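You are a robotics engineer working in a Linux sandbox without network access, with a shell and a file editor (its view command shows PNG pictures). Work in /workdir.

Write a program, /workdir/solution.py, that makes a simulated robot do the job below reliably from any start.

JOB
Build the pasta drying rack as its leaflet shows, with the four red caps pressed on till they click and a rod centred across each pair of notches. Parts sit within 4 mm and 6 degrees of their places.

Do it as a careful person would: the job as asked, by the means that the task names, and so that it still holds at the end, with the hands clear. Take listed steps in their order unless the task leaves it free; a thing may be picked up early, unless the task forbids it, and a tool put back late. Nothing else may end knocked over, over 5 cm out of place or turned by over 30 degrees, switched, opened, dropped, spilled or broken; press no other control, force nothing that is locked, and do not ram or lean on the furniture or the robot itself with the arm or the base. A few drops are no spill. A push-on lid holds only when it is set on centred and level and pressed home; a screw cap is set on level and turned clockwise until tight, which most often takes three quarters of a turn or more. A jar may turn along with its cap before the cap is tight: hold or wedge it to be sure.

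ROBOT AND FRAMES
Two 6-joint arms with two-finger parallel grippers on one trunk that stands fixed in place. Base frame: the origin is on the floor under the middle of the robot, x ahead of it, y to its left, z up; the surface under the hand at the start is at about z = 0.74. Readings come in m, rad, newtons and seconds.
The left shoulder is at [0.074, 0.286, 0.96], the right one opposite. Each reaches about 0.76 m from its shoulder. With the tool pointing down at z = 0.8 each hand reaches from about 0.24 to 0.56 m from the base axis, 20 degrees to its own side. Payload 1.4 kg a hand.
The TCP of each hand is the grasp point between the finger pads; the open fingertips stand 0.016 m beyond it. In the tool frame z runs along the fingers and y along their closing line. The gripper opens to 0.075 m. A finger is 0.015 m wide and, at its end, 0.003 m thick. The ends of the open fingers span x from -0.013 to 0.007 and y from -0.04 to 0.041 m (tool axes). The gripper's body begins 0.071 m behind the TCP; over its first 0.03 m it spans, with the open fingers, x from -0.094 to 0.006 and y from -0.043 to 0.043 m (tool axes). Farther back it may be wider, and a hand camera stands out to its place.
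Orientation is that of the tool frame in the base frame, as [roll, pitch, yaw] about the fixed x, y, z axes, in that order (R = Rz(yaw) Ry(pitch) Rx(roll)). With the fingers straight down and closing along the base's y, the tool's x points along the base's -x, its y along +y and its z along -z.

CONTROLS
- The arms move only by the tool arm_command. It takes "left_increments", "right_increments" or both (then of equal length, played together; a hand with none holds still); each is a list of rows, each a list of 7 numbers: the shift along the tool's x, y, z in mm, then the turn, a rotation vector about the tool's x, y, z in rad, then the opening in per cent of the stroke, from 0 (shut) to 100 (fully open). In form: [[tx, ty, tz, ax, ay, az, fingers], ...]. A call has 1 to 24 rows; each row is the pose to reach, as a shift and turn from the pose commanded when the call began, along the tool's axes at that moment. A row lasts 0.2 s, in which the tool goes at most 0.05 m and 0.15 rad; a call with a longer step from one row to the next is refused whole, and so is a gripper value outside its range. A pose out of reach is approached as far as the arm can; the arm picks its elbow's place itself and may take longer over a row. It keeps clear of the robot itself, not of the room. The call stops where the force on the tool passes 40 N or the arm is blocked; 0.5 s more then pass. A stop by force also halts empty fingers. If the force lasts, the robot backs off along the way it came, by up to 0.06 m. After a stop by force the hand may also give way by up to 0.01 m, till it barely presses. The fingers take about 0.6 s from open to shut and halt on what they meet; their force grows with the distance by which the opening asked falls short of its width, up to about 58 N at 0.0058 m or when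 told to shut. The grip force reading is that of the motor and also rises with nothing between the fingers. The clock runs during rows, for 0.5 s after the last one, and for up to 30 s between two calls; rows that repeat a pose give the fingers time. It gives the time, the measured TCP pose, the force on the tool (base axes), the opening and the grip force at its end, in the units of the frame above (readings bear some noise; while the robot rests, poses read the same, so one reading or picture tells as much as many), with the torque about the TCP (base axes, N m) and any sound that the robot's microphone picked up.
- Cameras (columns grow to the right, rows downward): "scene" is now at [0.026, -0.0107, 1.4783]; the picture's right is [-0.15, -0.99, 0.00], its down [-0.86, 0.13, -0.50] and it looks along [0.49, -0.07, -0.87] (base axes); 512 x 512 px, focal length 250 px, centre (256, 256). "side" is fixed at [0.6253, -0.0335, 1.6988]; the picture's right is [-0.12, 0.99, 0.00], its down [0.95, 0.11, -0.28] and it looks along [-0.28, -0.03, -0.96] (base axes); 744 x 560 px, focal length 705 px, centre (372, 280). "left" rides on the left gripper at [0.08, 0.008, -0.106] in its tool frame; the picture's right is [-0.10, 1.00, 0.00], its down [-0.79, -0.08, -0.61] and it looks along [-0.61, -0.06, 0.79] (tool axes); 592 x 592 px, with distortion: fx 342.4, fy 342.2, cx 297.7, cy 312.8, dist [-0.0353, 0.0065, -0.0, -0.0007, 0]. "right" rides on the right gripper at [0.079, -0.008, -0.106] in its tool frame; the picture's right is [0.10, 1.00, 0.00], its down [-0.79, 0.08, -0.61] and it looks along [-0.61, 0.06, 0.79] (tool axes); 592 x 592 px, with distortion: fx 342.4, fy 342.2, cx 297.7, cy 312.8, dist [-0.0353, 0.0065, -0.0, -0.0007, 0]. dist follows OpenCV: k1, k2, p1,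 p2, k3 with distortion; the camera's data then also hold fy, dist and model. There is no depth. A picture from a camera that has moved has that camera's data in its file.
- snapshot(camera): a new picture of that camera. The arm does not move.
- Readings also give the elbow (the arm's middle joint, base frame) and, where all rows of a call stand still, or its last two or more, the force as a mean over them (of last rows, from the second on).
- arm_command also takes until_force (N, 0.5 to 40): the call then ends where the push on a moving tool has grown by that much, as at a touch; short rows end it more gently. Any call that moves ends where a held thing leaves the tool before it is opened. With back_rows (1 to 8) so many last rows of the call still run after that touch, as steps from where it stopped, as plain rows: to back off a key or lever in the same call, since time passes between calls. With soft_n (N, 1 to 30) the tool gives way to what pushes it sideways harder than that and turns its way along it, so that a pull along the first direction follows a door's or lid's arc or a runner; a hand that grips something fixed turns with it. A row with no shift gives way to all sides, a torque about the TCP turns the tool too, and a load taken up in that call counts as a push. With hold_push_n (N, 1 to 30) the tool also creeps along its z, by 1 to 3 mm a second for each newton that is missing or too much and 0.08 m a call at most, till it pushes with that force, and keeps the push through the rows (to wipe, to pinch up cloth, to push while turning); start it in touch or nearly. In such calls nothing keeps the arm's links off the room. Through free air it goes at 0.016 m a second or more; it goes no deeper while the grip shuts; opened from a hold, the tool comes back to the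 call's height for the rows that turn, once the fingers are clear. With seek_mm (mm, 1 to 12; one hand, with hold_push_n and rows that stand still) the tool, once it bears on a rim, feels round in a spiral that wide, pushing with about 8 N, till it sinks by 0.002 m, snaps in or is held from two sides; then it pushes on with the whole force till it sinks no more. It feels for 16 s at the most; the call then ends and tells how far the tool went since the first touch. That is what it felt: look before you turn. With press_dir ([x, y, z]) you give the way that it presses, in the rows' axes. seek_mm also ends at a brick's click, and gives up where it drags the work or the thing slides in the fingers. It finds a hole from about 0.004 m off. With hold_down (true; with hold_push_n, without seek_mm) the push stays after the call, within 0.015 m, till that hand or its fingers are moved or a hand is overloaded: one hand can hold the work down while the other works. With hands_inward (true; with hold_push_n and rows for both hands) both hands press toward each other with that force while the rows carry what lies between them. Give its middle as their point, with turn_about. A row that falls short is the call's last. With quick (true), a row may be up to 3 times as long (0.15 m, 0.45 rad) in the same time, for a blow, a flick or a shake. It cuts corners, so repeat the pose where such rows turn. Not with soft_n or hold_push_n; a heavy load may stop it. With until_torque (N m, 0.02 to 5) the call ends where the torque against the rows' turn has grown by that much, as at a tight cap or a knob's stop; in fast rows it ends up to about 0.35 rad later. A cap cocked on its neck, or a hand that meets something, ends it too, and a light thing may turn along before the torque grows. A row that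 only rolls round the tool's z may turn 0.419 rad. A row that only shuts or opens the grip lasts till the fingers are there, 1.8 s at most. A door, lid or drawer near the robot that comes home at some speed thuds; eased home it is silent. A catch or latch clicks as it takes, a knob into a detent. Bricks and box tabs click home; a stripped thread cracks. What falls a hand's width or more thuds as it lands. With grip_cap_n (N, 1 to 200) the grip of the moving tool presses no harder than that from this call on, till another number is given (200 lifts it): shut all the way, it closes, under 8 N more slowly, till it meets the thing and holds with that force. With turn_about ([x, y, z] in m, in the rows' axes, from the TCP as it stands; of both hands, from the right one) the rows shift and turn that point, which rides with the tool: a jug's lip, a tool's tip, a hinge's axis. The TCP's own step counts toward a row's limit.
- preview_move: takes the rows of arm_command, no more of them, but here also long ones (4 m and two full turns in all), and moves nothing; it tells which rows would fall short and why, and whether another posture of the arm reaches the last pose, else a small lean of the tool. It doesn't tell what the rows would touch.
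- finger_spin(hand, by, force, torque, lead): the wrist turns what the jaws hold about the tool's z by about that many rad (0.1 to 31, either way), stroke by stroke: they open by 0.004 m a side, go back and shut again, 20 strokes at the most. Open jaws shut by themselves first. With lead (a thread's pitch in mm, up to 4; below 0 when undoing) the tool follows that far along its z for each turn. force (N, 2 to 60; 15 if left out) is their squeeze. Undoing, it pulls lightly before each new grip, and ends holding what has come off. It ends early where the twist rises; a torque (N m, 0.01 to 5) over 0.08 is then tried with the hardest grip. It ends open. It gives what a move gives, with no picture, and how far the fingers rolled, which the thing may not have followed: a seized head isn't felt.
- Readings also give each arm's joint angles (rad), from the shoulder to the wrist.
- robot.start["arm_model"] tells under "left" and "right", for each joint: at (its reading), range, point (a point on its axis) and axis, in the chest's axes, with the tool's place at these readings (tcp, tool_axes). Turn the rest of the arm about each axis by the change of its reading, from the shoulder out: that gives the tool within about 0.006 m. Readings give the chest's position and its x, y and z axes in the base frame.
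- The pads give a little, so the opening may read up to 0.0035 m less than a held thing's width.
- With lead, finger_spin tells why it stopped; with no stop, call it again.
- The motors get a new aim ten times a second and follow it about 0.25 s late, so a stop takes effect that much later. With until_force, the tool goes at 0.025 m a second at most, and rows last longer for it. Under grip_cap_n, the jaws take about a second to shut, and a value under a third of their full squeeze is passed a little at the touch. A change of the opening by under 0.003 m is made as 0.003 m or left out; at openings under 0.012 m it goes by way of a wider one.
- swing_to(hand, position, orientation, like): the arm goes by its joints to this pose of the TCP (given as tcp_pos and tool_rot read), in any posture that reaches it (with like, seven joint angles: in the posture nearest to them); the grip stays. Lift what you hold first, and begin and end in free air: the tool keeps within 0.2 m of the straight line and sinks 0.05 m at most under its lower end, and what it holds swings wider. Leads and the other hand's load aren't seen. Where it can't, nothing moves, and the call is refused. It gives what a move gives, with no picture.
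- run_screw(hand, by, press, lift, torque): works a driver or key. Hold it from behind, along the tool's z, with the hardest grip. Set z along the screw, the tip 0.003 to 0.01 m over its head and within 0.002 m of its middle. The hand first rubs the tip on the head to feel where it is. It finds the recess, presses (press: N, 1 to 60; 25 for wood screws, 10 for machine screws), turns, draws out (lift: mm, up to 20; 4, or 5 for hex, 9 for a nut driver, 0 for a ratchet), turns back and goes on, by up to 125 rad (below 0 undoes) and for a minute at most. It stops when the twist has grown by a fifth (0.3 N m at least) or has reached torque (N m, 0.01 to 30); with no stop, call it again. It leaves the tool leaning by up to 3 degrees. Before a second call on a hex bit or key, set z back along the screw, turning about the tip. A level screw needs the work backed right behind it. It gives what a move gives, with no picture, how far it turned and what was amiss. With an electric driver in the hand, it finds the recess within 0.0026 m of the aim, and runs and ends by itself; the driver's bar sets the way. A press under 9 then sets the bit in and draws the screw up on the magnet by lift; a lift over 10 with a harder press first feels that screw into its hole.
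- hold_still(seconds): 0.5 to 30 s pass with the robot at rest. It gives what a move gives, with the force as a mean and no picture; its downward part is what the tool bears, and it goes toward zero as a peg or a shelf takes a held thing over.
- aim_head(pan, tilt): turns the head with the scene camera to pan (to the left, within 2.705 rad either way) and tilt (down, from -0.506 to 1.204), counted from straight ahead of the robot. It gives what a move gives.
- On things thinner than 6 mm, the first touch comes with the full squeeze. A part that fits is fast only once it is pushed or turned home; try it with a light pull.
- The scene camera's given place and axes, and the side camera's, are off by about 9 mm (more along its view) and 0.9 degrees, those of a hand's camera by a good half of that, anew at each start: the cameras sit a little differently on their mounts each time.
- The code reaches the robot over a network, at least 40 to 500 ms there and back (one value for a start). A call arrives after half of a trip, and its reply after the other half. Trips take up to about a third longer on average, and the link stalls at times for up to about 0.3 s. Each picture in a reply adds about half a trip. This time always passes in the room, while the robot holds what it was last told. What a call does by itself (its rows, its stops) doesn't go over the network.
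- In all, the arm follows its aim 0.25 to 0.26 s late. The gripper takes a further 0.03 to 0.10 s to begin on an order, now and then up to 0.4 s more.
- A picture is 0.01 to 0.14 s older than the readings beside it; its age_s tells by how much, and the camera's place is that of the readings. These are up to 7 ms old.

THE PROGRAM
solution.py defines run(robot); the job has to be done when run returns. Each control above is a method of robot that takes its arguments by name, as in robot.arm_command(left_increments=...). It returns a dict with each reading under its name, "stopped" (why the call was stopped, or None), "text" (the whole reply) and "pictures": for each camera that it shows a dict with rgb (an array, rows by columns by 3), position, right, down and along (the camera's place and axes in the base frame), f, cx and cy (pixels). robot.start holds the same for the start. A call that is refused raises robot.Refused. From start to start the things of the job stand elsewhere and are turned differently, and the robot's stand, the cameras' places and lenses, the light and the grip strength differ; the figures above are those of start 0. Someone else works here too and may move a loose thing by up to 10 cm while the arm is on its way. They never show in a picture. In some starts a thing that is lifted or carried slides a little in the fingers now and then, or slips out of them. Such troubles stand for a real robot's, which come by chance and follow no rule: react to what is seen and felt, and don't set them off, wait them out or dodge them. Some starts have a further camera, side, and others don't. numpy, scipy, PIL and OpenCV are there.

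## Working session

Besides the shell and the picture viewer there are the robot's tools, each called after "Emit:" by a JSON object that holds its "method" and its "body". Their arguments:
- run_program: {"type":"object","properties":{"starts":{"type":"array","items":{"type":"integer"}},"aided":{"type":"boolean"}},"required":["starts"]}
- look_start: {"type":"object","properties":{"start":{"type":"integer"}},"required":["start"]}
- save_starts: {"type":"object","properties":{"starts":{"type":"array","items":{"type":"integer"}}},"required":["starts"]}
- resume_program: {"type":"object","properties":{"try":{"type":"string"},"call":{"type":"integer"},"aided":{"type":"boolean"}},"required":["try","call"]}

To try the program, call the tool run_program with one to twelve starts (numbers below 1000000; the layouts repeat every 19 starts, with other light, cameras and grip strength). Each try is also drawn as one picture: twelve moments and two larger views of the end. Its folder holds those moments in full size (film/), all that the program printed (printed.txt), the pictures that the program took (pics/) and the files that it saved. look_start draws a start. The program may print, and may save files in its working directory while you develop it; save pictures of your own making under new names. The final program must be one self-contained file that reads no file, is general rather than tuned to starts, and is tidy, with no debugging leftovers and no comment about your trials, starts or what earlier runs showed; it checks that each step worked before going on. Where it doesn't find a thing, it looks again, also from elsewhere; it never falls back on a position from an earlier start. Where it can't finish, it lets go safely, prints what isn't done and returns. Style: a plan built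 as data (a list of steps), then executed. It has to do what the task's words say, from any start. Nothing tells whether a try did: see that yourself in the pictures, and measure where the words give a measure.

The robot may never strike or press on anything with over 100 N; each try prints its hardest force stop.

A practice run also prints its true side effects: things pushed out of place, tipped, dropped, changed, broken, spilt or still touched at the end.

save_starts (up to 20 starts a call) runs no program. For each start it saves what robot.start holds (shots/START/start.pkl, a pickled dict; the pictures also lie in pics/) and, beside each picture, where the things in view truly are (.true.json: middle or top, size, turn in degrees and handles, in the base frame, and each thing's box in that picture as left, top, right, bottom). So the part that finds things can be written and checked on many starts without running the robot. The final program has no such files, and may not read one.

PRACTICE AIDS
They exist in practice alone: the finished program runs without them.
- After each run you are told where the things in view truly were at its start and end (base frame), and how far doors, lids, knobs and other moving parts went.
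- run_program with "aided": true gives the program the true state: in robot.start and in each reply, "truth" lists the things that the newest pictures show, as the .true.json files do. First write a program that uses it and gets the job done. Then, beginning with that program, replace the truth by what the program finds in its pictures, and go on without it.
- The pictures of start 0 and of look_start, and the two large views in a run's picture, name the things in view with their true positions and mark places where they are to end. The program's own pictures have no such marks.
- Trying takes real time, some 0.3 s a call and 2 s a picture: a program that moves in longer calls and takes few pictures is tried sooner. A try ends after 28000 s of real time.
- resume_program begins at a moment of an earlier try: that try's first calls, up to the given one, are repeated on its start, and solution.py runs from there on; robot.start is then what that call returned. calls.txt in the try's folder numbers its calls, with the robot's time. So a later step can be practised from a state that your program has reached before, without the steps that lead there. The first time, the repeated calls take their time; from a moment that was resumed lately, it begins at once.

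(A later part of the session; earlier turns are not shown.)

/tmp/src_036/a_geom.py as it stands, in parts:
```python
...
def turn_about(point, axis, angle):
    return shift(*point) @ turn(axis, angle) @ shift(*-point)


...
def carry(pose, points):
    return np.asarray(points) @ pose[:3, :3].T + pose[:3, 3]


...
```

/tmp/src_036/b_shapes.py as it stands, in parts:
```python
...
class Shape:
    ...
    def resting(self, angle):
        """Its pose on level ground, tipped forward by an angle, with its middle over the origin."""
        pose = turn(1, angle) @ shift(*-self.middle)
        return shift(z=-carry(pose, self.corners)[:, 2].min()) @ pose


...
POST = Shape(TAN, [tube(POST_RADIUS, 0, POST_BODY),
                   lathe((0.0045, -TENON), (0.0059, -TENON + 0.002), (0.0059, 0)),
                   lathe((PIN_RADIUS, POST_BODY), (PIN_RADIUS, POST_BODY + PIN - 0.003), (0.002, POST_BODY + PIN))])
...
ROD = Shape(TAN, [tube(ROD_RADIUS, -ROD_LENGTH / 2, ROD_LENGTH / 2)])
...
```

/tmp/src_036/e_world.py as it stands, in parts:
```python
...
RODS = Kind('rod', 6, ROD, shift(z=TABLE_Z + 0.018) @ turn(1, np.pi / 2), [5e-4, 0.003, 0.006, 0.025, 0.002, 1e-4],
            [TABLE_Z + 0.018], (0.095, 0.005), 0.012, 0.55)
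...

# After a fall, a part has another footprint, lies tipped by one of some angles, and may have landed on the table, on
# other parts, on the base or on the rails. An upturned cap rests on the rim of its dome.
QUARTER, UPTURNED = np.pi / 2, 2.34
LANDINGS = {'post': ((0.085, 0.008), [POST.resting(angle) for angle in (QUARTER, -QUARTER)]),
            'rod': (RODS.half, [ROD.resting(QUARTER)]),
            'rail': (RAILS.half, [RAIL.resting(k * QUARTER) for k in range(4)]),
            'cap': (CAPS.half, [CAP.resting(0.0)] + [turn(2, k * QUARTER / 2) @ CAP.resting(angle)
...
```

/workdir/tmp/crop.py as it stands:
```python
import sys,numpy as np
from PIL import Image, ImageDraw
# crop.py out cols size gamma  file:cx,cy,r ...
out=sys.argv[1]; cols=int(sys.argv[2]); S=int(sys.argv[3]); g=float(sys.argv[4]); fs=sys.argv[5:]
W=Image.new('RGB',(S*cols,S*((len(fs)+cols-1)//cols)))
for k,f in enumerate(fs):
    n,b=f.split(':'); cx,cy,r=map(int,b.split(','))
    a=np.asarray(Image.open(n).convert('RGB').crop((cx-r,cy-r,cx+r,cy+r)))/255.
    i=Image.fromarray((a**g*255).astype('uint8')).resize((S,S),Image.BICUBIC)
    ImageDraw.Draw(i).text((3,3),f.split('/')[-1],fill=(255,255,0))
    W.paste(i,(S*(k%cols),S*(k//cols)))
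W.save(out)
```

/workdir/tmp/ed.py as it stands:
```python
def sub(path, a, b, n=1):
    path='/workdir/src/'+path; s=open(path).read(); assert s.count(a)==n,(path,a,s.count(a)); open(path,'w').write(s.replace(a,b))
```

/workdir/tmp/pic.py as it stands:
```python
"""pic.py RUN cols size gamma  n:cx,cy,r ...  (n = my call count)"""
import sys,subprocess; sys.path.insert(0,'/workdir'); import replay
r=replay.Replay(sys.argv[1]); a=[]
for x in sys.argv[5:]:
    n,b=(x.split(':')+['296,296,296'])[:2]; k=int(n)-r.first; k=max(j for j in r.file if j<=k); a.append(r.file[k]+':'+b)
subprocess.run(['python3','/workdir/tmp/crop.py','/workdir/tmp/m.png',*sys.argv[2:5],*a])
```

Emit:
{"method": "run_program", "body": {"starts": [20,21,22,23,24,25,26,27], "aided": true}}

```text
start 20: the program ran to its end; ended at 944 s after 463 calls; force stops 0; side effects: none; picture: runs/036_start20/film.png
truly, at the start (base frame, m): rack base middle [0.503, -0.074, 0.754], turned -93.0 degrees; rack post middle [0.398, -0.263, 0.848], turned -98.0 degrees; rack post middle [0.449, -0.27, 0.848], turned -98.0 degrees; rack post middle [0.501, -0.277, 0.848], turned -98.0 degrees; rack post middle [0.552, -0.285, 0.848], turned -98.0 degrees; notched rail middle [0.364, -0.095, 0.751], turned -87.0 degrees; notched rail middle [0.3, -0.078, 0.751], turned -93.0 degrees; drying rod middle [0.339, 0.228, 0.758], turned -84.0 degrees; drying rod middle [0.342, 0.201, 0.758], turned -84.0 degrees; drying rod middle [0.345, 0.175, 0.758], turned -84.0 degrees; drying rod middle [0.347, 0.148, 0.758], turned -84.0 degrees; drying rod middle [0.35, 0.121, 0.758], turned -84.0 degrees; drying rod middle [0.353, 0.094, 0.758], turned -84.0 degrees; post cap middle [0.655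, -0.306, 0.75], turned 180.0 degrees; post cap middle [0.277, -0.255, 0.75], turned -63.0 degrees; post cap middle [0.308, -0.31, 0.75], turned -79.0 degrees
truly, at the end (base frame, m): rack base middle [0.503, -0.074, 0.754], turned -93.0 degrees; rack post middle [0.56, 0.034, 0.849], turned -71.0 degrees; rack post middle [0.55, -0.186, 0.849], turned 147.0 degrees; rack post middle [0.456, 0.038, 0.849], turned -70.0 degrees; rack post middle [0.446, -0.181, 0.849], turned -82.0 degrees; notched rail middle [0.555, -0.076, 0.929], turned -93.0 degrees; notched rail middle [0.451, -0.072, 0.929], turned -93.0 degrees; drying rod middle [0.339, 0.228, 0.758], turned -84.0 degrees; drying rod middle [0.342, 0.201, 0.758], turned -84.0 degrees; drying rod middle [0.345, 0.175, 0.758], turned -84.0 degrees; drying rod middle [0.347, 0.148, 0.758], turned -84.0 degrees; drying rod middle [0.35, 0.121, 0.758], turned -84.0 degrees; drying rod middle [0.353, 0.094, 0.758], turned -84.0 degrees; post cap middle [0.655, -0.306, 0.75], turned 180.0 degrees; post cap middle [0.277, -0.255, 0.75], turned -63.0 degrees; post cap middle [0.308, -0.31, 0.75], turned -79.0 degrees
fit the far right post: dev drop
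fit the far right post: the right arm does not reach there
fit the far right post: the post does not lie where it was put
fit the near left post: the right arm finds no clear way
fit the near rail: dev drop

start 21: the program ran to its end; ended at 662 s after 372 calls; force stops 0; side effects: none; picture: runs/036_start21/film.png
truly, at the start (base frame, m): rack base middle [0.466, -0.072, 0.754], turned -90.0 degrees; rack post middle [0.437, -0.259, 0.848], turned -84.0 degrees; rack post middle [0.488, -0.254, 0.848], turned -84.0 degrees; rack post middle [0.54, -0.248, 0.848], turned -84.0 degrees; rack post middle [0.592, -0.243, 0.848], turned -84.0 degrees; notched rail middle [0.352, -0.069, 0.751], turned -94.0 degrees; notched rail middle [0.268, 0.017, 0.751], turned 74.0 degrees; drying rod middle [0.464, 0.227, 0.758], turned -92.0 degrees; drying rod middle [0.463, 0.2, 0.758], turned -92.0 degrees; drying rod middle [0.463, 0.173, 0.758], turned -92.0 degrees; drying rod middle [0.462, 0.146, 0.758], turned -92.0 degrees; drying rod middle [0.461, 0.119, 0.758], turned -92.0 degrees; drying rod middle [0.46, 0.092, 0.758], turned -92.0 degrees; post cap middle [0.266, -0.285, 0.75], turned 94.0 degrees; post cap middle [0.632, -0.187, 0.75], turned 74.0 degrees; post cap middle [0.376, -0.292, 0.75], turned 168.0 degrees
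truly, at the end (base frame, m): rack base middle [0.466, -0.072, 0.754], turned -90.0 degrees; rack post middle [0.518, 0.038, 0.849], turned -55.0 degrees; rack post middle [0.517, -0.182, 0.849], turned -85.0 degrees; rack post middle [0.414, 0.038, 0.849], turned -44.0 degrees; rack post middle [0.414, -0.182, 0.849], turned 68.0 degrees; notched rail middle [0.518, -0.072, 0.929], turned -90.0 degrees; notched rail middle [0.414, -0.072, 0.929], turned 90.0 degrees; drying rod middle [0.464, 0.227, 0.758], turned -92.0 degrees; drying rod middle [0.463, 0.2, 0.758], turned -92.0 degrees; drying rod middle [0.463, 0.173, 0.758], turned -92.0 degrees; drying rod middle [0.462, 0.146, 0.758], turned -92.0 degrees; drying rod middle [0.461, 0.119, 0.758], turned -92.0 degrees; drying rod middle [0.46, 0.092, 0.758], turned -92.0 degrees; post cap middle [0.266, -0.285, 0.75], turned 94.0 degrees; post cap middle [0.632, -0.187, 0.75], turned 74.0 degrees; post cap middle [0.369, -0.324, 0.75], turned 172.0 degrees
fit the near right post: dev drop
fit the near rail: dev drop

start 22: the program ran to its end; ended at 1456 s after 632 calls; force stops 0; side effects: none; picture: runs/036_start22/film.png
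truly, at the start (base frame, m): rack base middle [0.474, -0.029, 0.754], turned -101.0 degrees; rack post middle [0.402, -0.215, 0.848], turned -92.0 degrees; rack post middle [0.453, -0.217, 0.848], turned -92.0 degrees; rack post middle [0.505, -0.219, 0.848], turned -92.0 degrees; rack post middle [0.557, -0.221, 0.848], turned -92.0 degrees; notched rail middle [0.337, -0.03, 0.751], turned -91.0 degrees; notched rail middle [0.272, -0.068, 0.751], turned -86.0 degrees; drying rod middle [0.485, 0.284, 0.758], turned -89.0 degrees; drying rod middle [0.485, 0.257, 0.758], turned -89.0 degrees; drying rod middle [0.485, 0.23, 0.758], turned -89.0 degrees; drying rod middle [0.485, 0.203, 0.758], turned -89.0 degrees; drying rod middle [0.486, 0.176, 0.758], turned -89.0 degrees; drying rod middle [0.486, 0.149, 0.758], turned -89.0 degrees; post cap middle [0.323, -0.218, 0.75], turned -2.0 degrees; post cap middle [0.405, -0.304, 0.75], turned 142.0 degrees; post cap middle [0.603, -0.131, 0.75], turned 162.0 degrees
truly, at the end (base frame, m): rack base middle [0.474, -0.029, 0.754], turned -101.0 degrees; rack post middle [0.546, 0.069, 0.849], turned -64.0 degrees; rack post middle [0.505, -0.147, 0.849], turned -94.0 degrees; rack post middle [0.444, 0.088, 0.849], turned -64.0 degrees; rack post middle [0.497, -0.129, 0.786], turned -98.0 degrees; notched rail middle [0.459, -0.027, 0.779], turned -101.0 degrees; notched rail middle [0.359, -0.028, 0.751], turned -101.0 degrees; drying rod middle [0.485, 0.284, 0.758], turned -89.0 degrees; drying rod middle [0.485, 0.257, 0.758], turned -89.0 degrees; drying rod middle [0.485, 0.23, 0.758], turned -89.0 degrees; drying rod middle [0.485, 0.203, 0.758], turned -89.0 degrees; drying rod middle [0.486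, 0.176, 0.758], turned -89.0 degrees; drying rod middle [0.486, 0.149, 0.758], turned -89.0 degrees; post cap middle [0.323, -0.218, 0.75], turned -2.0 degrees; post cap middle [0.405, -0.304, 0.75], turned 142.0 degrees; post cap middle [0.63, -0.132, 0.75], turned -171.0 degrees
bring the rails within reach: the rail is not where it was
fit the near right post: dev drop
fit the near right post: a post is not found again
fit the near right post: a post is not found again
fit the near right post: a post is not found again
fit the near right post: a post is not found again
fit the near right post: a post is not found again
Not done: fit the near right post; fit the far rail; fit the near rail; fit the far left cap; fit the far right cap; fit the near left cap; fit the near right cap; fit the rod 1; fit the rod 2; fit the rod 3; fit the rod 4; fit the rod 5; fit the rod 6; check the rack; take the hands away

start 23: the program ran to its end; ended at 755 s after 366 calls; force stops 0; side effects: none; picture: runs/036_start23/film.png
truly, at the start (base frame, m): rack base middle [0.458, -0.073, 0.754], turned -91.0 degrees; rack post middle [0.388, -0.288, 0.848], turned -87.0 degrees; rack post middle [0.44, -0.286, 0.848], turned -87.0 degrees; rack post middle [0.492, -0.283, 0.848], turned -87.0 degrees; rack post middle [0.544, -0.28, 0.848], turned -87.0 degrees; notched rail middle [0.348, -0.081, 0.751], turned -89.0 degrees; notched rail middle [0.245, -0.03, 0.751], turned -94.0 degrees; drying rod middle [0.48, 0.227, 0.758], turned -83.0 degrees; drying rod middle [0.483, 0.2, 0.758], turned -83.0 degrees; drying rod middle [0.487, 0.173, 0.758], turned -83.0 degrees; drying rod middle [0.49, 0.146, 0.758], turned -83.0 degrees; drying rod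 middle [0.493, 0.119, 0.758], turned -83.0 degrees; drying rod middle [0.496, 0.093, 0.758], turned -83.0 degrees; post cap middle [0.314, -0.272, 0.75], turned -163.0 degrees; post cap middle [0.237, -0.231, 0.75], turned -109.0 degrees; post cap middle [0.601, -0.312, 0.75], turned 142.0 degrees
truly, at the end (base frame, m): rack base middle [0.459, -0.073, 0.754], turned -91.0 degrees; rack post middle [0.512, 0.037, 0.849], turned -86.0 degrees; rack post middle [0.51, -0.183, 0.849], turned -68.0 degrees; rack post middle [0.408, 0.038, 0.849], turned -48.0 degrees; rack post middle [0.405, -0.182, 0.849], turned -68.0 degrees; notched rail middle [0.511, -0.074, 0.929], turned -91.0 degrees; notched rail middle [0.407, -0.072, 0.929], turned -91.0 degrees; drying rod middle [0.48, 0.227, 0.758], turned -83.0 degrees; drying rod middle [0.483, 0.2, 0.758], turned -83.0 degrees; drying rod middle [0.487, 0.173, 0.758], turned -83.0 degrees; drying rod middle [0.49, 0.146, 0.758], turned -83.0 degrees; drying rod middle [0.493, 0.119, 0.758], turned -83.0 degrees; drying rod middle [0.496, 0.093, 0.758], turned -83.0 degrees; post cap middle [0.314, -0.272, 0.75], turned -163.0 degrees; post cap middle [0.237, -0.231, 0.75], turned -109.0 degrees; post cap middle [0.601, -0.312, 0.75], turned 142.0 degrees
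fit the far left post: dev drop
fit the near rail: dev drop

start 24: the program ran to its end; ended at 678 s after 353 calls; force stops 0; side effects: none; picture: runs/036_start24/film.png
truly, at the start (base frame, m): rack base middle [0.472, -0.034, 0.754], turned -95.0 degrees; rack post middle [0.374, -0.21, 0.848], turned -94.0 degrees; rack post middle [0.426, -0.214, 0.848], turned -94.0 degrees; rack post middle [0.478, -0.218, 0.848], turned -94.0 degrees; rack post middle [0.53, -0.222, 0.848], turned -94.0 degrees; notched rail middle [0.343, -0.018, 0.751], turned -92.0 degrees; notched rail middle [0.279, 0.026, 0.751], turned -96.0 degrees; drying rod middle [0.458, 0.283, 0.758], turned -90.0 degrees; drying rod middle [0.458, 0.256, 0.758], turned -90.0 degrees; drying rod middle [0.458, 0.229, 0.758], turned -90.0 degrees; drying rod middle [0.458, 0.202, 0.758], turned -90.0 degrees; drying rod middle [0.458, 0.175, 0.758], turned -90.0 degrees; drying rod middle [0.458, 0.148, 0.758], turned -90.0 degrees; post cap middle [0.242, -0.251, 0.75], turned -93.0 degrees; post cap middle [0.458, -0.276, 0.75], turned 176.0 degrees; post cap middle [0.536, -0.298, 0.75], turned -6.0 degrees
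truly, at the end (base frame, m): rack base middle [0.472, -0.034, 0.754], turned -95.0 degrees; rack post middle [0.534, 0.071, 0.85], turned -57.0 degrees; rack post middle [0.514, -0.148, 0.849], turned -88.0 degrees; rack post middle [0.43, 0.08, 0.85], turned -64.0 degrees; rack post middle [0.41, -0.139, 0.849], turned -84.0 degrees; notched rail middle [0.524, -0.039, 0.929], turned -95.0 degrees; notched rail middle [0.42, -0.029, 0.929], turned -95.0 degrees; drying rod middle [0.458, 0.283, 0.758], turned -90.0 degrees; drying rod middle [0.458, 0.256, 0.758], turned -90.0 degrees; drying rod middle [0.458, 0.229, 0.758], turned -90.0 degrees; drying rod middle [0.458, 0.202, 0.758], turned -90.0 degrees; drying rod middle [0.458, 0.175, 0.758], turned -90.0 degrees; drying rod middle [0.458, 0.148, 0.758], turned -90.0 degrees; post cap middle [0.242, -0.251, 0.75], turned -93.0 degrees; post cap middle [0.458, -0.276, 0.75], turned 176.0 degrees; post cap middle [0.536, -0.298, 0.75], turned -6.0 degrees
fit the far right post: dev drop
fit the near left post: the post is not where it was
fit the near rail: the rail is not where it was
fit the near rail: dev drop

start 25: the program ran to its end; ended at 1177 s after 397 calls; force stops 0; side effects: dr post1 on the floor; picture: runs/036_start25/film.png
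truly, at the start (base frame, m): rack base middle [0.469, -0.091, 0.754], turned -91.0 degrees; rack post middle [0.393, -0.269, 0.848], turned -90.0 degrees; rack post middle [0.445, -0.269, 0.848], turned -90.0 degrees; rack post middle [0.497, -0.269, 0.848], turned -90.0 degrees; rack post middle [0.549, -0.27, 0.848], turned -90.0 degrees; notched rail middle [0.358, -0.086, 0.751], turned -95.0 degrees; notched rail middle [0.284, -0.082, 0.751], turned -93.0 degrees; drying rod middle [0.43, 0.225, 0.758], turned -102.0 degrees; drying rod middle [0.424, 0.199, 0.758], turned -102.0 degrees; drying rod middle [0.418, 0.172, 0.758], turned -102.0 degrees; drying rod middle [0.413, 0.146, 0.758], turned -102.0 degrees; drying rod middle [0.407, 0.12, 0.758], turned -102.0 degrees; drying rod middle [0.401, 0.093, 0.758], turned -102.0 degrees; post cap middle [0.4, -0.335, 0.75], turned -117.0 degrees; post cap middle [0.597, -0.351, 0.75], turned 26.0 degrees; post cap middle [0.608, -0.309, 0.75], turned 174.0 degrees
truly, at the end (base frame, m): rack base middle [0.469, -0.091, 0.754], turned -91.0 degrees; rack post middle [0.522, 0.018, 0.849], turned -61.0 degrees; rack post middle [0.452, -0.597, 0.009], turned -1.0 degrees; rack post middle [0.497, -0.27, 0.848], turned -90.0 degrees; rack post middle [0.549, -0.27, 0.848], turned -90.0 degrees; notched rail middle [0.358, -0.086, 0.751], turned -95.0 degrees; notched rail middle [0.284, -0.082, 0.751], turned -93.0 degrees; drying rod middle [0.43, 0.225, 0.758], turned -102.0 degrees; drying rod middle [0.424, 0.199, 0.758], turned -102.0 degrees; drying rod middle [0.418, 0.172, 0.758], turned -102.0 degrees; drying rod middle [0.413, 0.146, 0.758], turned -102.0 degrees; drying rod middle [0.407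, 0.12, 0.758], turned -102.0 degrees; drying rod middle [0.401, 0.093, 0.758], turned -102.0 degrees; post cap middle [0.4, -0.335, 0.75], turned -117.0 degrees; post cap middle [0.597, -0.351, 0.75], turned 26.0 degrees; post cap middle [0.608, -0.309, 0.75], turned 174.0 degrees
fit the far right post: dev drop
fit the far right post: a post is not found again
fit the far right post: a post is not found again
fit the far right post: a post is not found again
fit the far right post: a post is not found again
fit the far right post: a post is not found again
Not done: fit the far right post; fit the near left post; fit the near right post; fit the far rail; fit the near rail; fit the far left cap; fit the far right cap; fit the near left cap; fit the near right cap; fit the rod 1; fit the rod 2; fit the rod 3; fit the rod 4; fit the rod 5; fit the rod 6; check the rack; take the hands away

start 26: the program ran to its end; ended at 865 s after 453 calls; force stops 0; side effects: none; picture: runs/036_start26/film.png
truly, at the start (base frame, m): rack base middle [0.406, -0.087, 0.754], turned -89.0 degrees; rack post middle [0.275, -0.28, 0.848], turned -84.0 degrees; rack post middle [0.327, -0.274, 0.848], turned -84.0 degrees; rack post middle [0.379, -0.269, 0.848], turned -84.0 degrees; rack post middle [0.431, -0.263, 0.848], turned -84.0 degrees; notched rail middle [0.293, -0.054, 0.751], turned -88.0 degrees; notched rail middle [0.23, 0.005, 0.751], turned -92.0 degrees; drying rod middle [0.414, 0.219, 0.758], turned -85.0 degrees; drying rod middle [0.416, 0.192, 0.758], turned -85.0 degrees; drying rod middle [0.419, 0.165, 0.758], turned -85.0 degrees; drying rod middle [0.421, 0.139, 0.758], turned -85.0 degrees; drying rod middle [0.424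, 0.112, 0.758], turned -85.0 degrees; drying rod middle [0.427, 0.085, 0.758], turned -85.0 degrees; post cap middle [0.534, -0.227, 0.75], turned 89.0 degrees; post cap middle [0.633, -0.308, 0.75], turned -131.0 degrees; post cap middle [0.489, -0.29, 0.75], turned -19.0 degrees
truly, at the end (base frame, m): rack base middle [0.406, -0.087, 0.754], turned -89.0 degrees; rack post middle [0.456, 0.025, 0.849], turned -111.0 degrees; rack post middle [0.461, -0.195, 0.849], turned -80.0 degrees; rack post middle [0.352, 0.022, 0.849], turned -53.0 degrees; rack post middle [0.357, -0.198, 0.849], turned -84.0 degrees; notched rail middle [0.459, -0.086, 0.929], turned -89.0 degrees; notched rail middle [0.354, -0.088, 0.929], turned -89.0 degrees; drying rod middle [0.414, 0.219, 0.758], turned -85.0 degrees; drying rod middle [0.416, 0.192, 0.758], turned -85.0 degrees; drying rod middle [0.419, 0.165, 0.758], turned -85.0 degrees; drying rod middle [0.421, 0.139, 0.758], turned -85.0 degrees; drying rod middle [0.424, 0.113, 0.758], turned -85.0 degrees; drying rod middle [0.427, 0.085, 0.758], turned -85.0 degrees; post cap middle [0.534, -0.227, 0.75], turned 89.0 degrees; post cap middle [0.633, -0.308, 0.75], turned -131.0 degrees; post cap middle [0.489, -0.29, 0.75], turned -19.0 degrees
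fit the far left post: dev drop
fit the far rail: dev drop

start 27: the program ran to its end; ended at 526 s after 306 calls; force stops 0; side effects: none; picture: runs/036_start27/film.png
truly, at the start (base frame, m): rack base middle [0.507, -0.14, 0.754], turned -87.0 degrees; rack post middle [0.432, -0.315, 0.848], turned -90.0 degrees; rack post middle [0.484, -0.315, 0.848], turned -90.0 degrees; rack post middle [0.536, -0.315, 0.848], turned -90.0 degrees; rack post middle [0.588, -0.315, 0.848], turned -90.0 degrees; notched rail middle [0.405, -0.13, 0.751], turned -90.0 degrees; notched rail middle [0.332, -0.081, 0.751], turned -101.0 degrees; drying rod middle [0.489, 0.176, 0.758], turned -79.0 degrees; drying rod middle [0.495, 0.15, 0.758], turned -79.0 degrees; drying rod middle [0.5, 0.123, 0.758], turned -79.0 degrees; drying rod middle [0.505, 0.097, 0.758], turned -79.0 degrees; drying rod middle [0.51, 0.07, 0.758], turned -79.0 degrees; drying rod middle [0.516, 0.044, 0.758], turned -79.0 degrees; post cap middle [0.332, -0.33, 0.75], turned 142.0 degrees; post cap middle [0.379, -0.302, 0.75], turned 4.0 degrees; post cap middle [0.589, -0.382, 0.75], turned 50.0 degrees
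truly, at the end (base frame, m): rack base middle [0.507, -0.141, 0.754], turned -87.0 degrees; rack post middle [0.553, -0.028, 0.849], turned -8.0 degrees; rack post middle [0.565, -0.248, 0.849], turned -99.0 degrees; rack post middle [0.449, -0.033, 0.849], turned -56.0 degrees; rack post middle [0.461, -0.253, 0.849], turned -76.0 degrees; notched rail middle [0.559, -0.137, 0.929], turned -87.0 degrees; notched rail middle [0.455, -0.143, 0.929], turned -87.0 degrees; drying rod middle [0.489, 0.176, 0.758], turned -79.0 degrees; drying rod middle [0.495, 0.15, 0.758], turned -79.0 degrees; drying rod middle [0.5, 0.123, 0.758], turned -79.0 degrees; drying rod middle [0.505, 0.097, 0.758], turned -79.0 degrees; drying rod middle [0.51, 0.07, 0.758], turned -79.0 degrees; drying rod middle [0.516, 0.044, 0.758], turned -79.0 degrees; post cap middle [0.332, -0.33, 0.75], turned 142.0 degrees; post cap middle [0.379, -0.302, 0.75], turned 4.0 degrees; post cap middle [0.589, -0.382, 0.75], turned 50.0 degrees
fit the far left post: dev drop
fit the near rail: dev drop
```

```bash
cd /workdir; grep -E "DROP|TROUBLE" runs/036_start22/notes.txt | cut -c1-120 | head -4; grep guess runs/036_start22/notes.txt | awk '{print $NF, $0}' | awk '$2!=p{if(b)print b; m=-1; p=$2} $1>m{m=$1;b=$0} END{print b}' | tr -d ',' | cut -c1-150 | head -8; cat tmp/grab.py tmp/case.py | head -60
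```

```text
[70] TROUBLE bring the rails within reach the rail is not where it was
[356] DROP post [405.8, -138.3, 808.1] opening 0
[357] TROUBLE fit the near right post dev drop
[410] TROUBLE fit the near right post a post is not found again
0.9113 [83]   guess [328.3 48.3 740.0 0.4 -3.7 -45.4] [326.4 51.6 740.0 -1.7 -25.4 -37.6] 0.9113
0.57 [367]   guess [302.8 565.5 777.0 1183.5 -1225.5 1183.5] [309.4 567.2 750.7 957.8 -1149.3 1305.7] 0.57
0.5606 [376]   guess [582.3 -152.2 777.0 -137.0 -1566.4 -137.0] [575.9 -149.7 764.5 -22.4 -1292.6 -135.6] 0.5606
0.5189 [395]   guess [580.3 -154.2 777.0 -137.0 -1566.4 -137.0] [573.1 -148.6 764.3 -6.6 -1280.3 -136.9] 0.5189
0.5074 [410]   guess [580.7 -151.3 777.0 -109.6 -1568.0 -109.6] [572.7 -148.8 764.7 -18.6 -1283.0 -129.5] 0.5074
0.5621 [421]   guess [575.7 -156.9 777.0 -164.4 -1564.5 -164.4] [574.5 -151.9 767.0 -44.2 -1305.2 -134.7] 0.5621
0.5211 [430]   guess [577.1 -148.5 777.0 -82.2 -1569.2 -82.2] [572.8 -148.6 764.7 -71.6 -1280.7 -55.4] 0.5211
0.4518 [449]   guess [582.3 -154.2 777.0 -137.0 -1566.4 -137.0] [579.9 -153.7 767.2 -48.4 -1321.6 -154.7] 0.4518
"""grab.py RUN STEP N : keeps the state at the find_again with call count N for the present source"""
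import sys,pickle; sys.path.insert(0,'/workdir/tmp'); sys.path.insert(0,'/workdir'); import fa,replay,numpy as np
run,step,n=sys.argv[1],int(sys.argv[2]),int(sys.argv[3])
replay.setup(); G=replay.G; G['note']=lambda *a:None; got=[]
af=G['World'].add_furniture
def f(self,views):
    af(self,views); got.append((self.furniture[2][1],None)); raise G['Halt']()
G['World'].add_furniture=f; replay.play(run,0,1)
replay.G.clear(); replay.G['__name__']='sol'
G,W,views,part=fa.at(run,step,n)
names=G['named'](); ids={id(v):k for k,v in names.items()}; ids[id(G['Recorder'].current)]='robot'
class P(pickle.Pickler):
    def persistent_id(self,o): return ids.get(id(o))
P(open('/workdir/tmp/case_%s_%d.pkl'%(run,n),'wb')).dump((W,views,part,fa.things(G),got[0]))
print(run,n,len(views),part.kind.name)
import sys,os,pickle; sys.path.insert(0,'/workdir'); import replay,numpy as np
def load(run,n):
    if 'World' not in replay.G: replay.setup()
    G=replay.G; names=G['named']()
    class U(pickle.Unpickler):
        def persistent_load(self,k): return None if k=='robot' else names[k]
    W,views,part,T,(leaf,ours)=U(open('/workdir/tmp/case_%s_%d.pkl'%(run,n),'rb')).load()
    W.furniture[2]=(G['LEAFLET'],leaf); rods=W.furniture[1][1]; W.limit=np.r_[rods[:2,1],-rods[:2,3]@rods[:2,1]-0.095]
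    for p in W.parts+W.lost: p.__dict__.setdefault('fallen',p.__dict__.get('dropped',False))
    G['note']=lambda *a:print(*a)
    return G,W,views,part,T
```

```bash
cd /workdir; python3 tmp/pic.py 036_start22 3 440 0.7 361 363 365 367 370 374
```

```text
(no output)
```

View /workdir/tmp/m.png

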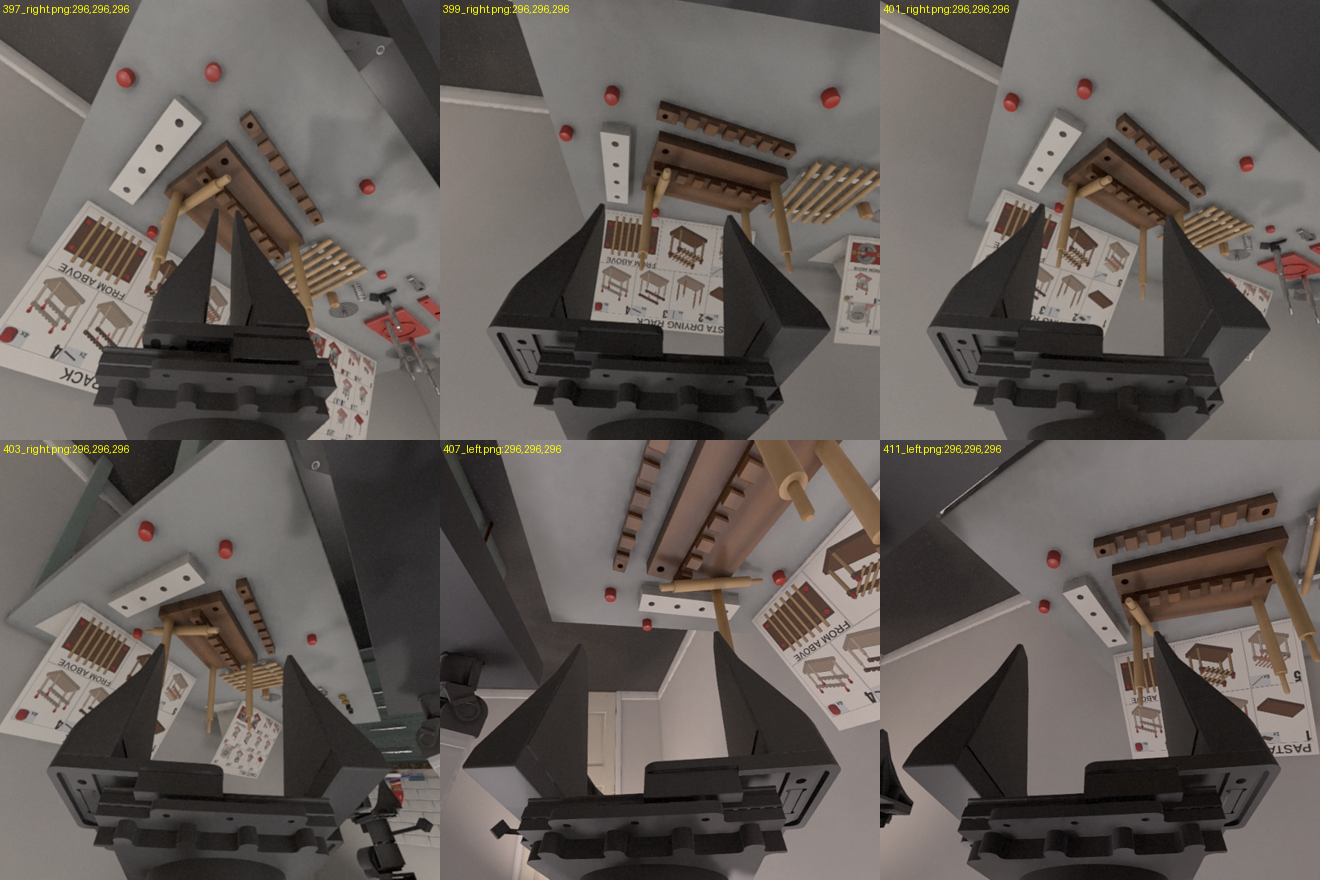

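```bash
cd /workdir; grep -n -A8 "def resting" src/b_shapes.py; grep -n -A4 "def turn_about" src/a_geom.py; cd tmp; cat > e4.py <<'EOF'
from ed import sub
sub('e_world.py', '''# After a fall, a part has another footprint, lies tipped by one of some angles, and may have landed on the table, on
# other parts, on the base or on the rails. An upturned cap rests on the rim of its dome.
QUARTER, UPTURNED = np.pi / 2, 2.34
LANDINGS = {'post': ((0.085, 0.008), [POST.resting(angle) for angle in (QUARTER, -QUARTER)]),
            'rod': (RODS.half, [ROD.resting(QUARTER)]),
''', '''
def lying(shape, *angles):
    """The poses of a long part that lies tipped by one of some angles, level or with an end up on something."""
    return [turn_about(carry(pose, shape.middle), 1, lean) @ pose
            for pose in map(shape.resting, angles) for lean in (0.0, -0.25, 0.25)]


# After a fall, a part has another footprint, lies tipped by one of some angles, and may have landed on the table, on
# other parts, on the base or on the rails. An upturned cap rests on the rim of its dome.
QUARTER, UPTURNED = np.pi / 2, 2.34
LANDINGS = {'post': ((0.085, 0.008), lying(POST, QUARTER, -QUARTER)),
            'rod': (RODS.half, lying(ROD, QUARTER)),
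''')
EOF
python3 e4.py; cd ..; export OMP_NUM_THREADS=1; python3 build.py stop=9 "drop=(3,6,0),(7,8,0)"; timeout 500 python3 replay.py 036_start22 6 7 2>&1 | grep -v -E "steer|miss|rack|load" | tr -d ',' | cut -c1-150 | tail -32
```

```text
35:    def resting(self, angle):
36-        """Its pose on level ground, tipped forward by an angle, with its middle over the origin."""
37-        pose = turn(1, angle) @ shift(*-self.middle)
38-        return shift(z=-carry(pose, self.corners)[:, 2].min()) @ pose
39-
40-
41-def box(xs, ys, zs, spacing=0.007):
42-    return Solid(list(itertools.product(xs, ys, zs)), spacing=spacing)
43-
45:def turn_about(point, axis, angle):
46-    return shift(*point) @ turn(axis, angle) @ shift(*-point)
47-
48-
49-def twist(v):
2406 lines
[345]   seen True [-0.0 -0.0 -0.0]
[348]   seen True [-0.0 -0.0 0.0]
[348]   at grasp [0.7 -0.1 0.6]
[349]   shut 16.6 [0.6 0.1 0.5]
[349] drop plan {6: 0.4096404268614847 7: 0.36099018656271853}
[356] DROP post [405.8 -138.3 808.1] opening 0
fit the near right post: dev drop
[357] TROUBLE fit the near right post dev drop
[367]   gone cap [608.6 -147.6 740.3] 0.04348
[367]   guess [405.5 -138.4 808.5 -0.8 6.2 303.7] [408.1 -133.6 812.2 95.7 -64.8 274.1] 0.2857
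[367]   guess [418.9 -118.3 777.0 191.8 1562.3 -191.8] [422.9 -123.8 785.6 122.9 1740.9 -122.8] 0.2757
[367]   guess [421.4 -118.9 756.8 161.3 1313.8 -207.7] [418.3 -107.8 748.7 217.5 1516.4 -152.7] 0.4119
[367]   guess [421.4 -118.9 797.2 222.3 1810.6 -172.7] [423.6 -134.7 808.6 134.0 1846.9 -42.5] 0.8954
[367]   guess [577.1 -157.7 777.0 -191.8 -1562.3 -191.8] [579.8 -156.3 770.8 -83.1 -1340.2 -134.9] 0.4944
[367]   guess [574.6 -157.1 797.2 -222.3 -1810.6 -172.7] [571.0 -162.0 801.2 -223.6 -1665.5 -190.5] 0.2815
[367]   guess [574.6 -157.1 756.8 -161.3 -1313.8 -207.7] [573.6 -150.5 765.0 -19.7 -1287.4 -154.6] 0.5275
[367]   guess [297.2 402.5 777.0 -1183.5 1225.5 1183.5] [296.0 407.1 785.9 -1314.9 1362.7 1013.8] 0.545
[367]   guess [297.2 405.1 756.8 -1001.0 1036.6 1288.7] [304.5 404.6 751.4 -1158.4 1180.8 1222.6] 0.17
[367]   guess [297.2 405.1 797.2 -1361.8 1410.2 1057.8] [296.0 412.5 784.1 -1280.9 1407.0 1049.1] 0.52
[367]   guess [302.8 565.5 777.0 1183.5 -1225.5 1183.5] [309.4 567.2 750.7 957.8 -1149.3 1305.7] 0.57
[367]   guess [302.8 562.9 797.2 1361.8 -1410.2 1057.8] [302.2 563.6 798.1 1196.3 -1281.6 1137.0] 0.2427
[367]   guess [302.8 562.9 756.8 1001.0 -1036.6 1288.7] [309.2 560.7 752.0 971.9 -1112.4 1267.7] 0.52
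[367]   guess [466.1 240.1 763.0 -735.2 1442.8 735.2] [467.0 234.2 769.5 -788.1 1583.9 747.6] 0.3952
[367]   guess [467.6 242.1 742.8 -619.5 1215.8 797.5] [462.4 227.7 731.3 -667.2 1313.5 818.3] 0.3094
[367]   guess [467.6 242.1 783.2 -849.9 1668.0 660.2] [465.8 235.4 788.8 -877.0 1664.7 654.4] 0.3889
[367]   guess [561.9 371.9 763.0 735.2 -1442.8 735.2] [553.9 362.8 745.6 724.3 -1376.9 786.2] 0.3861
[367]   guess [560.4 369.9 783.2 849.9 -1668.0 660.2] [557.3 369.2 780.3 885.7 -1649.8 691.9] 0.2286
[367]   guess [560.4 369.9 742.8 619.5 -1215.8 797.5] [554.5 366.1 745.5 642.4 -1179.4 832.8] 0.3033
[367] truth post[-1.6 0.5 0.2]
fit the near right post: something is in the way of the right hand
[369] TROUBLE fit the near right post something is in the way of the right hand
DIVERGED at 370 arm_command
```

```bash
cd /workdir; python3 build.py resume=036_start22:6 stop=9 "drop=(6,6,0.4096)"; for s in 20 24; do echo "== $s"; grep -E "DROP|TROUBLE|choice|turn|layover|=====|gone" runs/036_start$s/notes.txt | tr -d ',' | cut -c1-110 | awk '/===== 4/{f=1} /===== 6/{f=0} f'; done
```

```text
['[335] ===== 6 fit the near right post clock 467.1 cpu 171.2\n']
2406 lines
== 20
[105] ===== 4 fit the far right post clock 223.3 cpu 70.94
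[105]  choice right -0.27 [440.0 -276.0 767.3] tilt 24 spin 0.17
[123] DROP post [544.2 -191.9 812.6] opening 0.0162
[124] TROUBLE fit the far right post dev drop
[139] TROUBLE fit the far right post the right arm does not reach there
[173] TROUBLE fit the far right post the post does not lie where it was put
[184]   gone cap [398.4 -365.3 740.2] 0.05556
[192]   turnover 90 [np.float64(-3.2) np.float64(-3.8) np.float64(-10.4) np.float64(-4.9) np.float64(-10.5) np
[192]  choice right -3.17 [408.6 -365.2 749.4] tilt 78 spin 0.00
[224] ===== 5 fit the near left post clock 495.5 cpu 181.6
[224]  choice right -0.42 [491.3 -284.4 767.3] tilt 28 spin 0.17
[224] TROUBLE fit the near left post the right arm finds no clear way
[225]  choice right -0.42 [491.3 -284.4 767.3] tilt 28 spin 0.17
== 24
[113] ===== 4 fit the far right post clock 201 cpu 85.42
[113]  choice right -0.26 [442.3 -201.0 767.4] tilt 24 spin 0.17
[132] DROP post [441.5 -201.5 801.0] opening 0.0067
[133] TROUBLE fit the far right post dev drop
[162] ===== 5 fit the near left post clock 273.4 cpu 96.6
[162]  choice right -0.62 [494.4 -202.9 767.4] tilt 32 spin 0.17
[166] TROUBLE fit the near left post the post is not where it was
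[176]   gone post [546.6 -204.8 767.3] 0.1429
[194]  choice right -0.63 [508.3 -188.8 767.3] tilt 32 spin 0.17
```

Emit:
{"method": "resume_program", "body": {"try": "036_start22", "call": 335, "aided": true}}

```text
start 22: the program ran to its end; ended at 797 s after 186 calls; force stops 0; side effects: none; picture: runs/037_start22/film.png
truly, at the start (base frame, m): rack base middle [0.474, -0.029, 0.754], turned -101.0 degrees; rack post middle [0.402, -0.215, 0.848], turned -92.0 degrees; rack post middle [0.453, -0.217, 0.848], turned -92.0 degrees; rack post middle [0.505, -0.219, 0.848], turned -92.0 degrees; rack post middle [0.557, -0.221, 0.848], turned -92.0 degrees; notched rail middle [0.337, -0.03, 0.751], turned -91.0 degrees; notched rail middle [0.272, -0.068, 0.751], turned -86.0 degrees; drying rod middle [0.485, 0.284, 0.758], turned -89.0 degrees; drying rod middle [0.485, 0.257, 0.758], turned -89.0 degrees; drying rod middle [0.485, 0.23, 0.758], turned -89.0 degrees; drying rod middle [0.485, 0.203, 0.758], turned -89.0 degrees; drying rod middle [0.486, 0.176, 0.758], turned -89.0 degrees; drying rod middle [0.486, 0.149, 0.758], turned -89.0 degrees; post cap middle [0.323, -0.218, 0.75], turned -2.0 degrees; post cap middle [0.405, -0.304, 0.75], turned 142.0 degrees; post cap middle [0.603, -0.131, 0.75], turned 162.0 degrees
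truly, at the end (base frame, m): rack base middle [0.474, -0.03, 0.754], turned -101.0 degrees; rack post middle [0.546, 0.069, 0.849], turned -64.0 degrees; rack post middle [0.505, -0.147, 0.849], turned -94.0 degrees; rack post middle [0.444, 0.088, 0.849], turned -64.0 degrees; rack post middle [0.403, -0.128, 0.849], turned 74.0 degrees; notched rail middle [0.423, -0.02, 0.929], turned -101.0 degrees; notched rail middle [0.526, -0.04, 0.929], turned -101.0 degrees; drying rod middle [0.485, 0.284, 0.758], turned -89.0 degrees; drying rod middle [0.485, 0.257, 0.758], turned -89.0 degrees; drying rod middle [0.485, 0.23, 0.758], turned -89.0 degrees; drying rod middle [0.485, 0.203, 0.758], turned -89.0 degrees; drying rod middle [0.486, 0.176, 0.758], turned -89.0 degrees; drying rod middle [0.486, 0.149, 0.758], turned -89.0 degrees; post cap middle [0.323, -0.218, 0.75], turned -2.0 degrees; post cap middle [0.405, -0.304, 0.75], turned 142.0 degrees; post cap middle [0.603, -0.131, 0.75], turned 162.0 degrees
fit the near right post: dev drop
fit the far rail: the left arm finds no clear way
```

```bash
cd /workdir; grep -E "DROP|TROUBLE|choice|turn|layover|=====|gone|truth" runs/037_start22/notes.txt | tr -d ',' | cut -c1-120
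```

```text
[335] ===== 6 fit the near right post clock 467.2 cpu 0.8161
[335]  choice right -0.53 [560.5 -236.7 767.2] tilt 28 spin 0.17
[356] DROP post [407.6 -138.3 808.7] opening 0
[357] TROUBLE fit the near right post dev drop
[367] truth post[-0.5 0.3 0.4]
[367]   turnover 89 [np.float64(-3.7) np.float64(-3.8) np.float64(-3.3) np.float64(-4.0) np.float64(-3.5) np.float64(-3.
[367]  turn over right -1.05 [370.9 -194.2 749.1] tilt -90 spin 0.00 [340.9 70.1 748.8 917.7 -1369.8 919.0]
[400] truth post[-0.3 0.3 -0.7]
[400]   turnover 261 [np.float64(-2.2) np.float64(-3.3) np.float64(-4.1) np.float64(-3.6) np.float64(-3.8) np.float64(-3
[400]  choice left -2.22 [341.9 66.5 747.6] tilt 70 spin 3.14
[430] truth post[1.7 -1.1 -1.2]
[438] truth post[-0.9 1.0 0.1]
[438] ===== 7 fit the far rail clock 677 cpu 159.6
[438]  choice right -1.23 [365.7 -37.9 739.9] tilt 40 spin 0.00
[438] TROUBLE fit the far rail the left arm finds no clear way
[440]  choice right -1.23 [365.7 -37.9 739.9] tilt 40 spin 0.00
[471] truth rail[-0.5 0.4 0.6]
[480] truth rail[-0.6 0.6 0.1]
[480] ===== 8 fit the near rail clock 741.1 cpu 168.2
[480]  choice left -1.18 [466.6 -40.2 768.0] tilt 36 spin 0.00
[512] truth rail[-0.2 -0.2 0.0]
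[521] truth rail[0.1 -0.6 0.1]
[521] ===== 9 fit the far left cap clock 797.2 cpu 178.8
```

```bash
cd /workdir; python3 build.py "drop=(9,12,0),(13,18,0)"; rm -rf /tmp/src_038; cp -r src /tmp/src_038
```

```text
2406 lines
```

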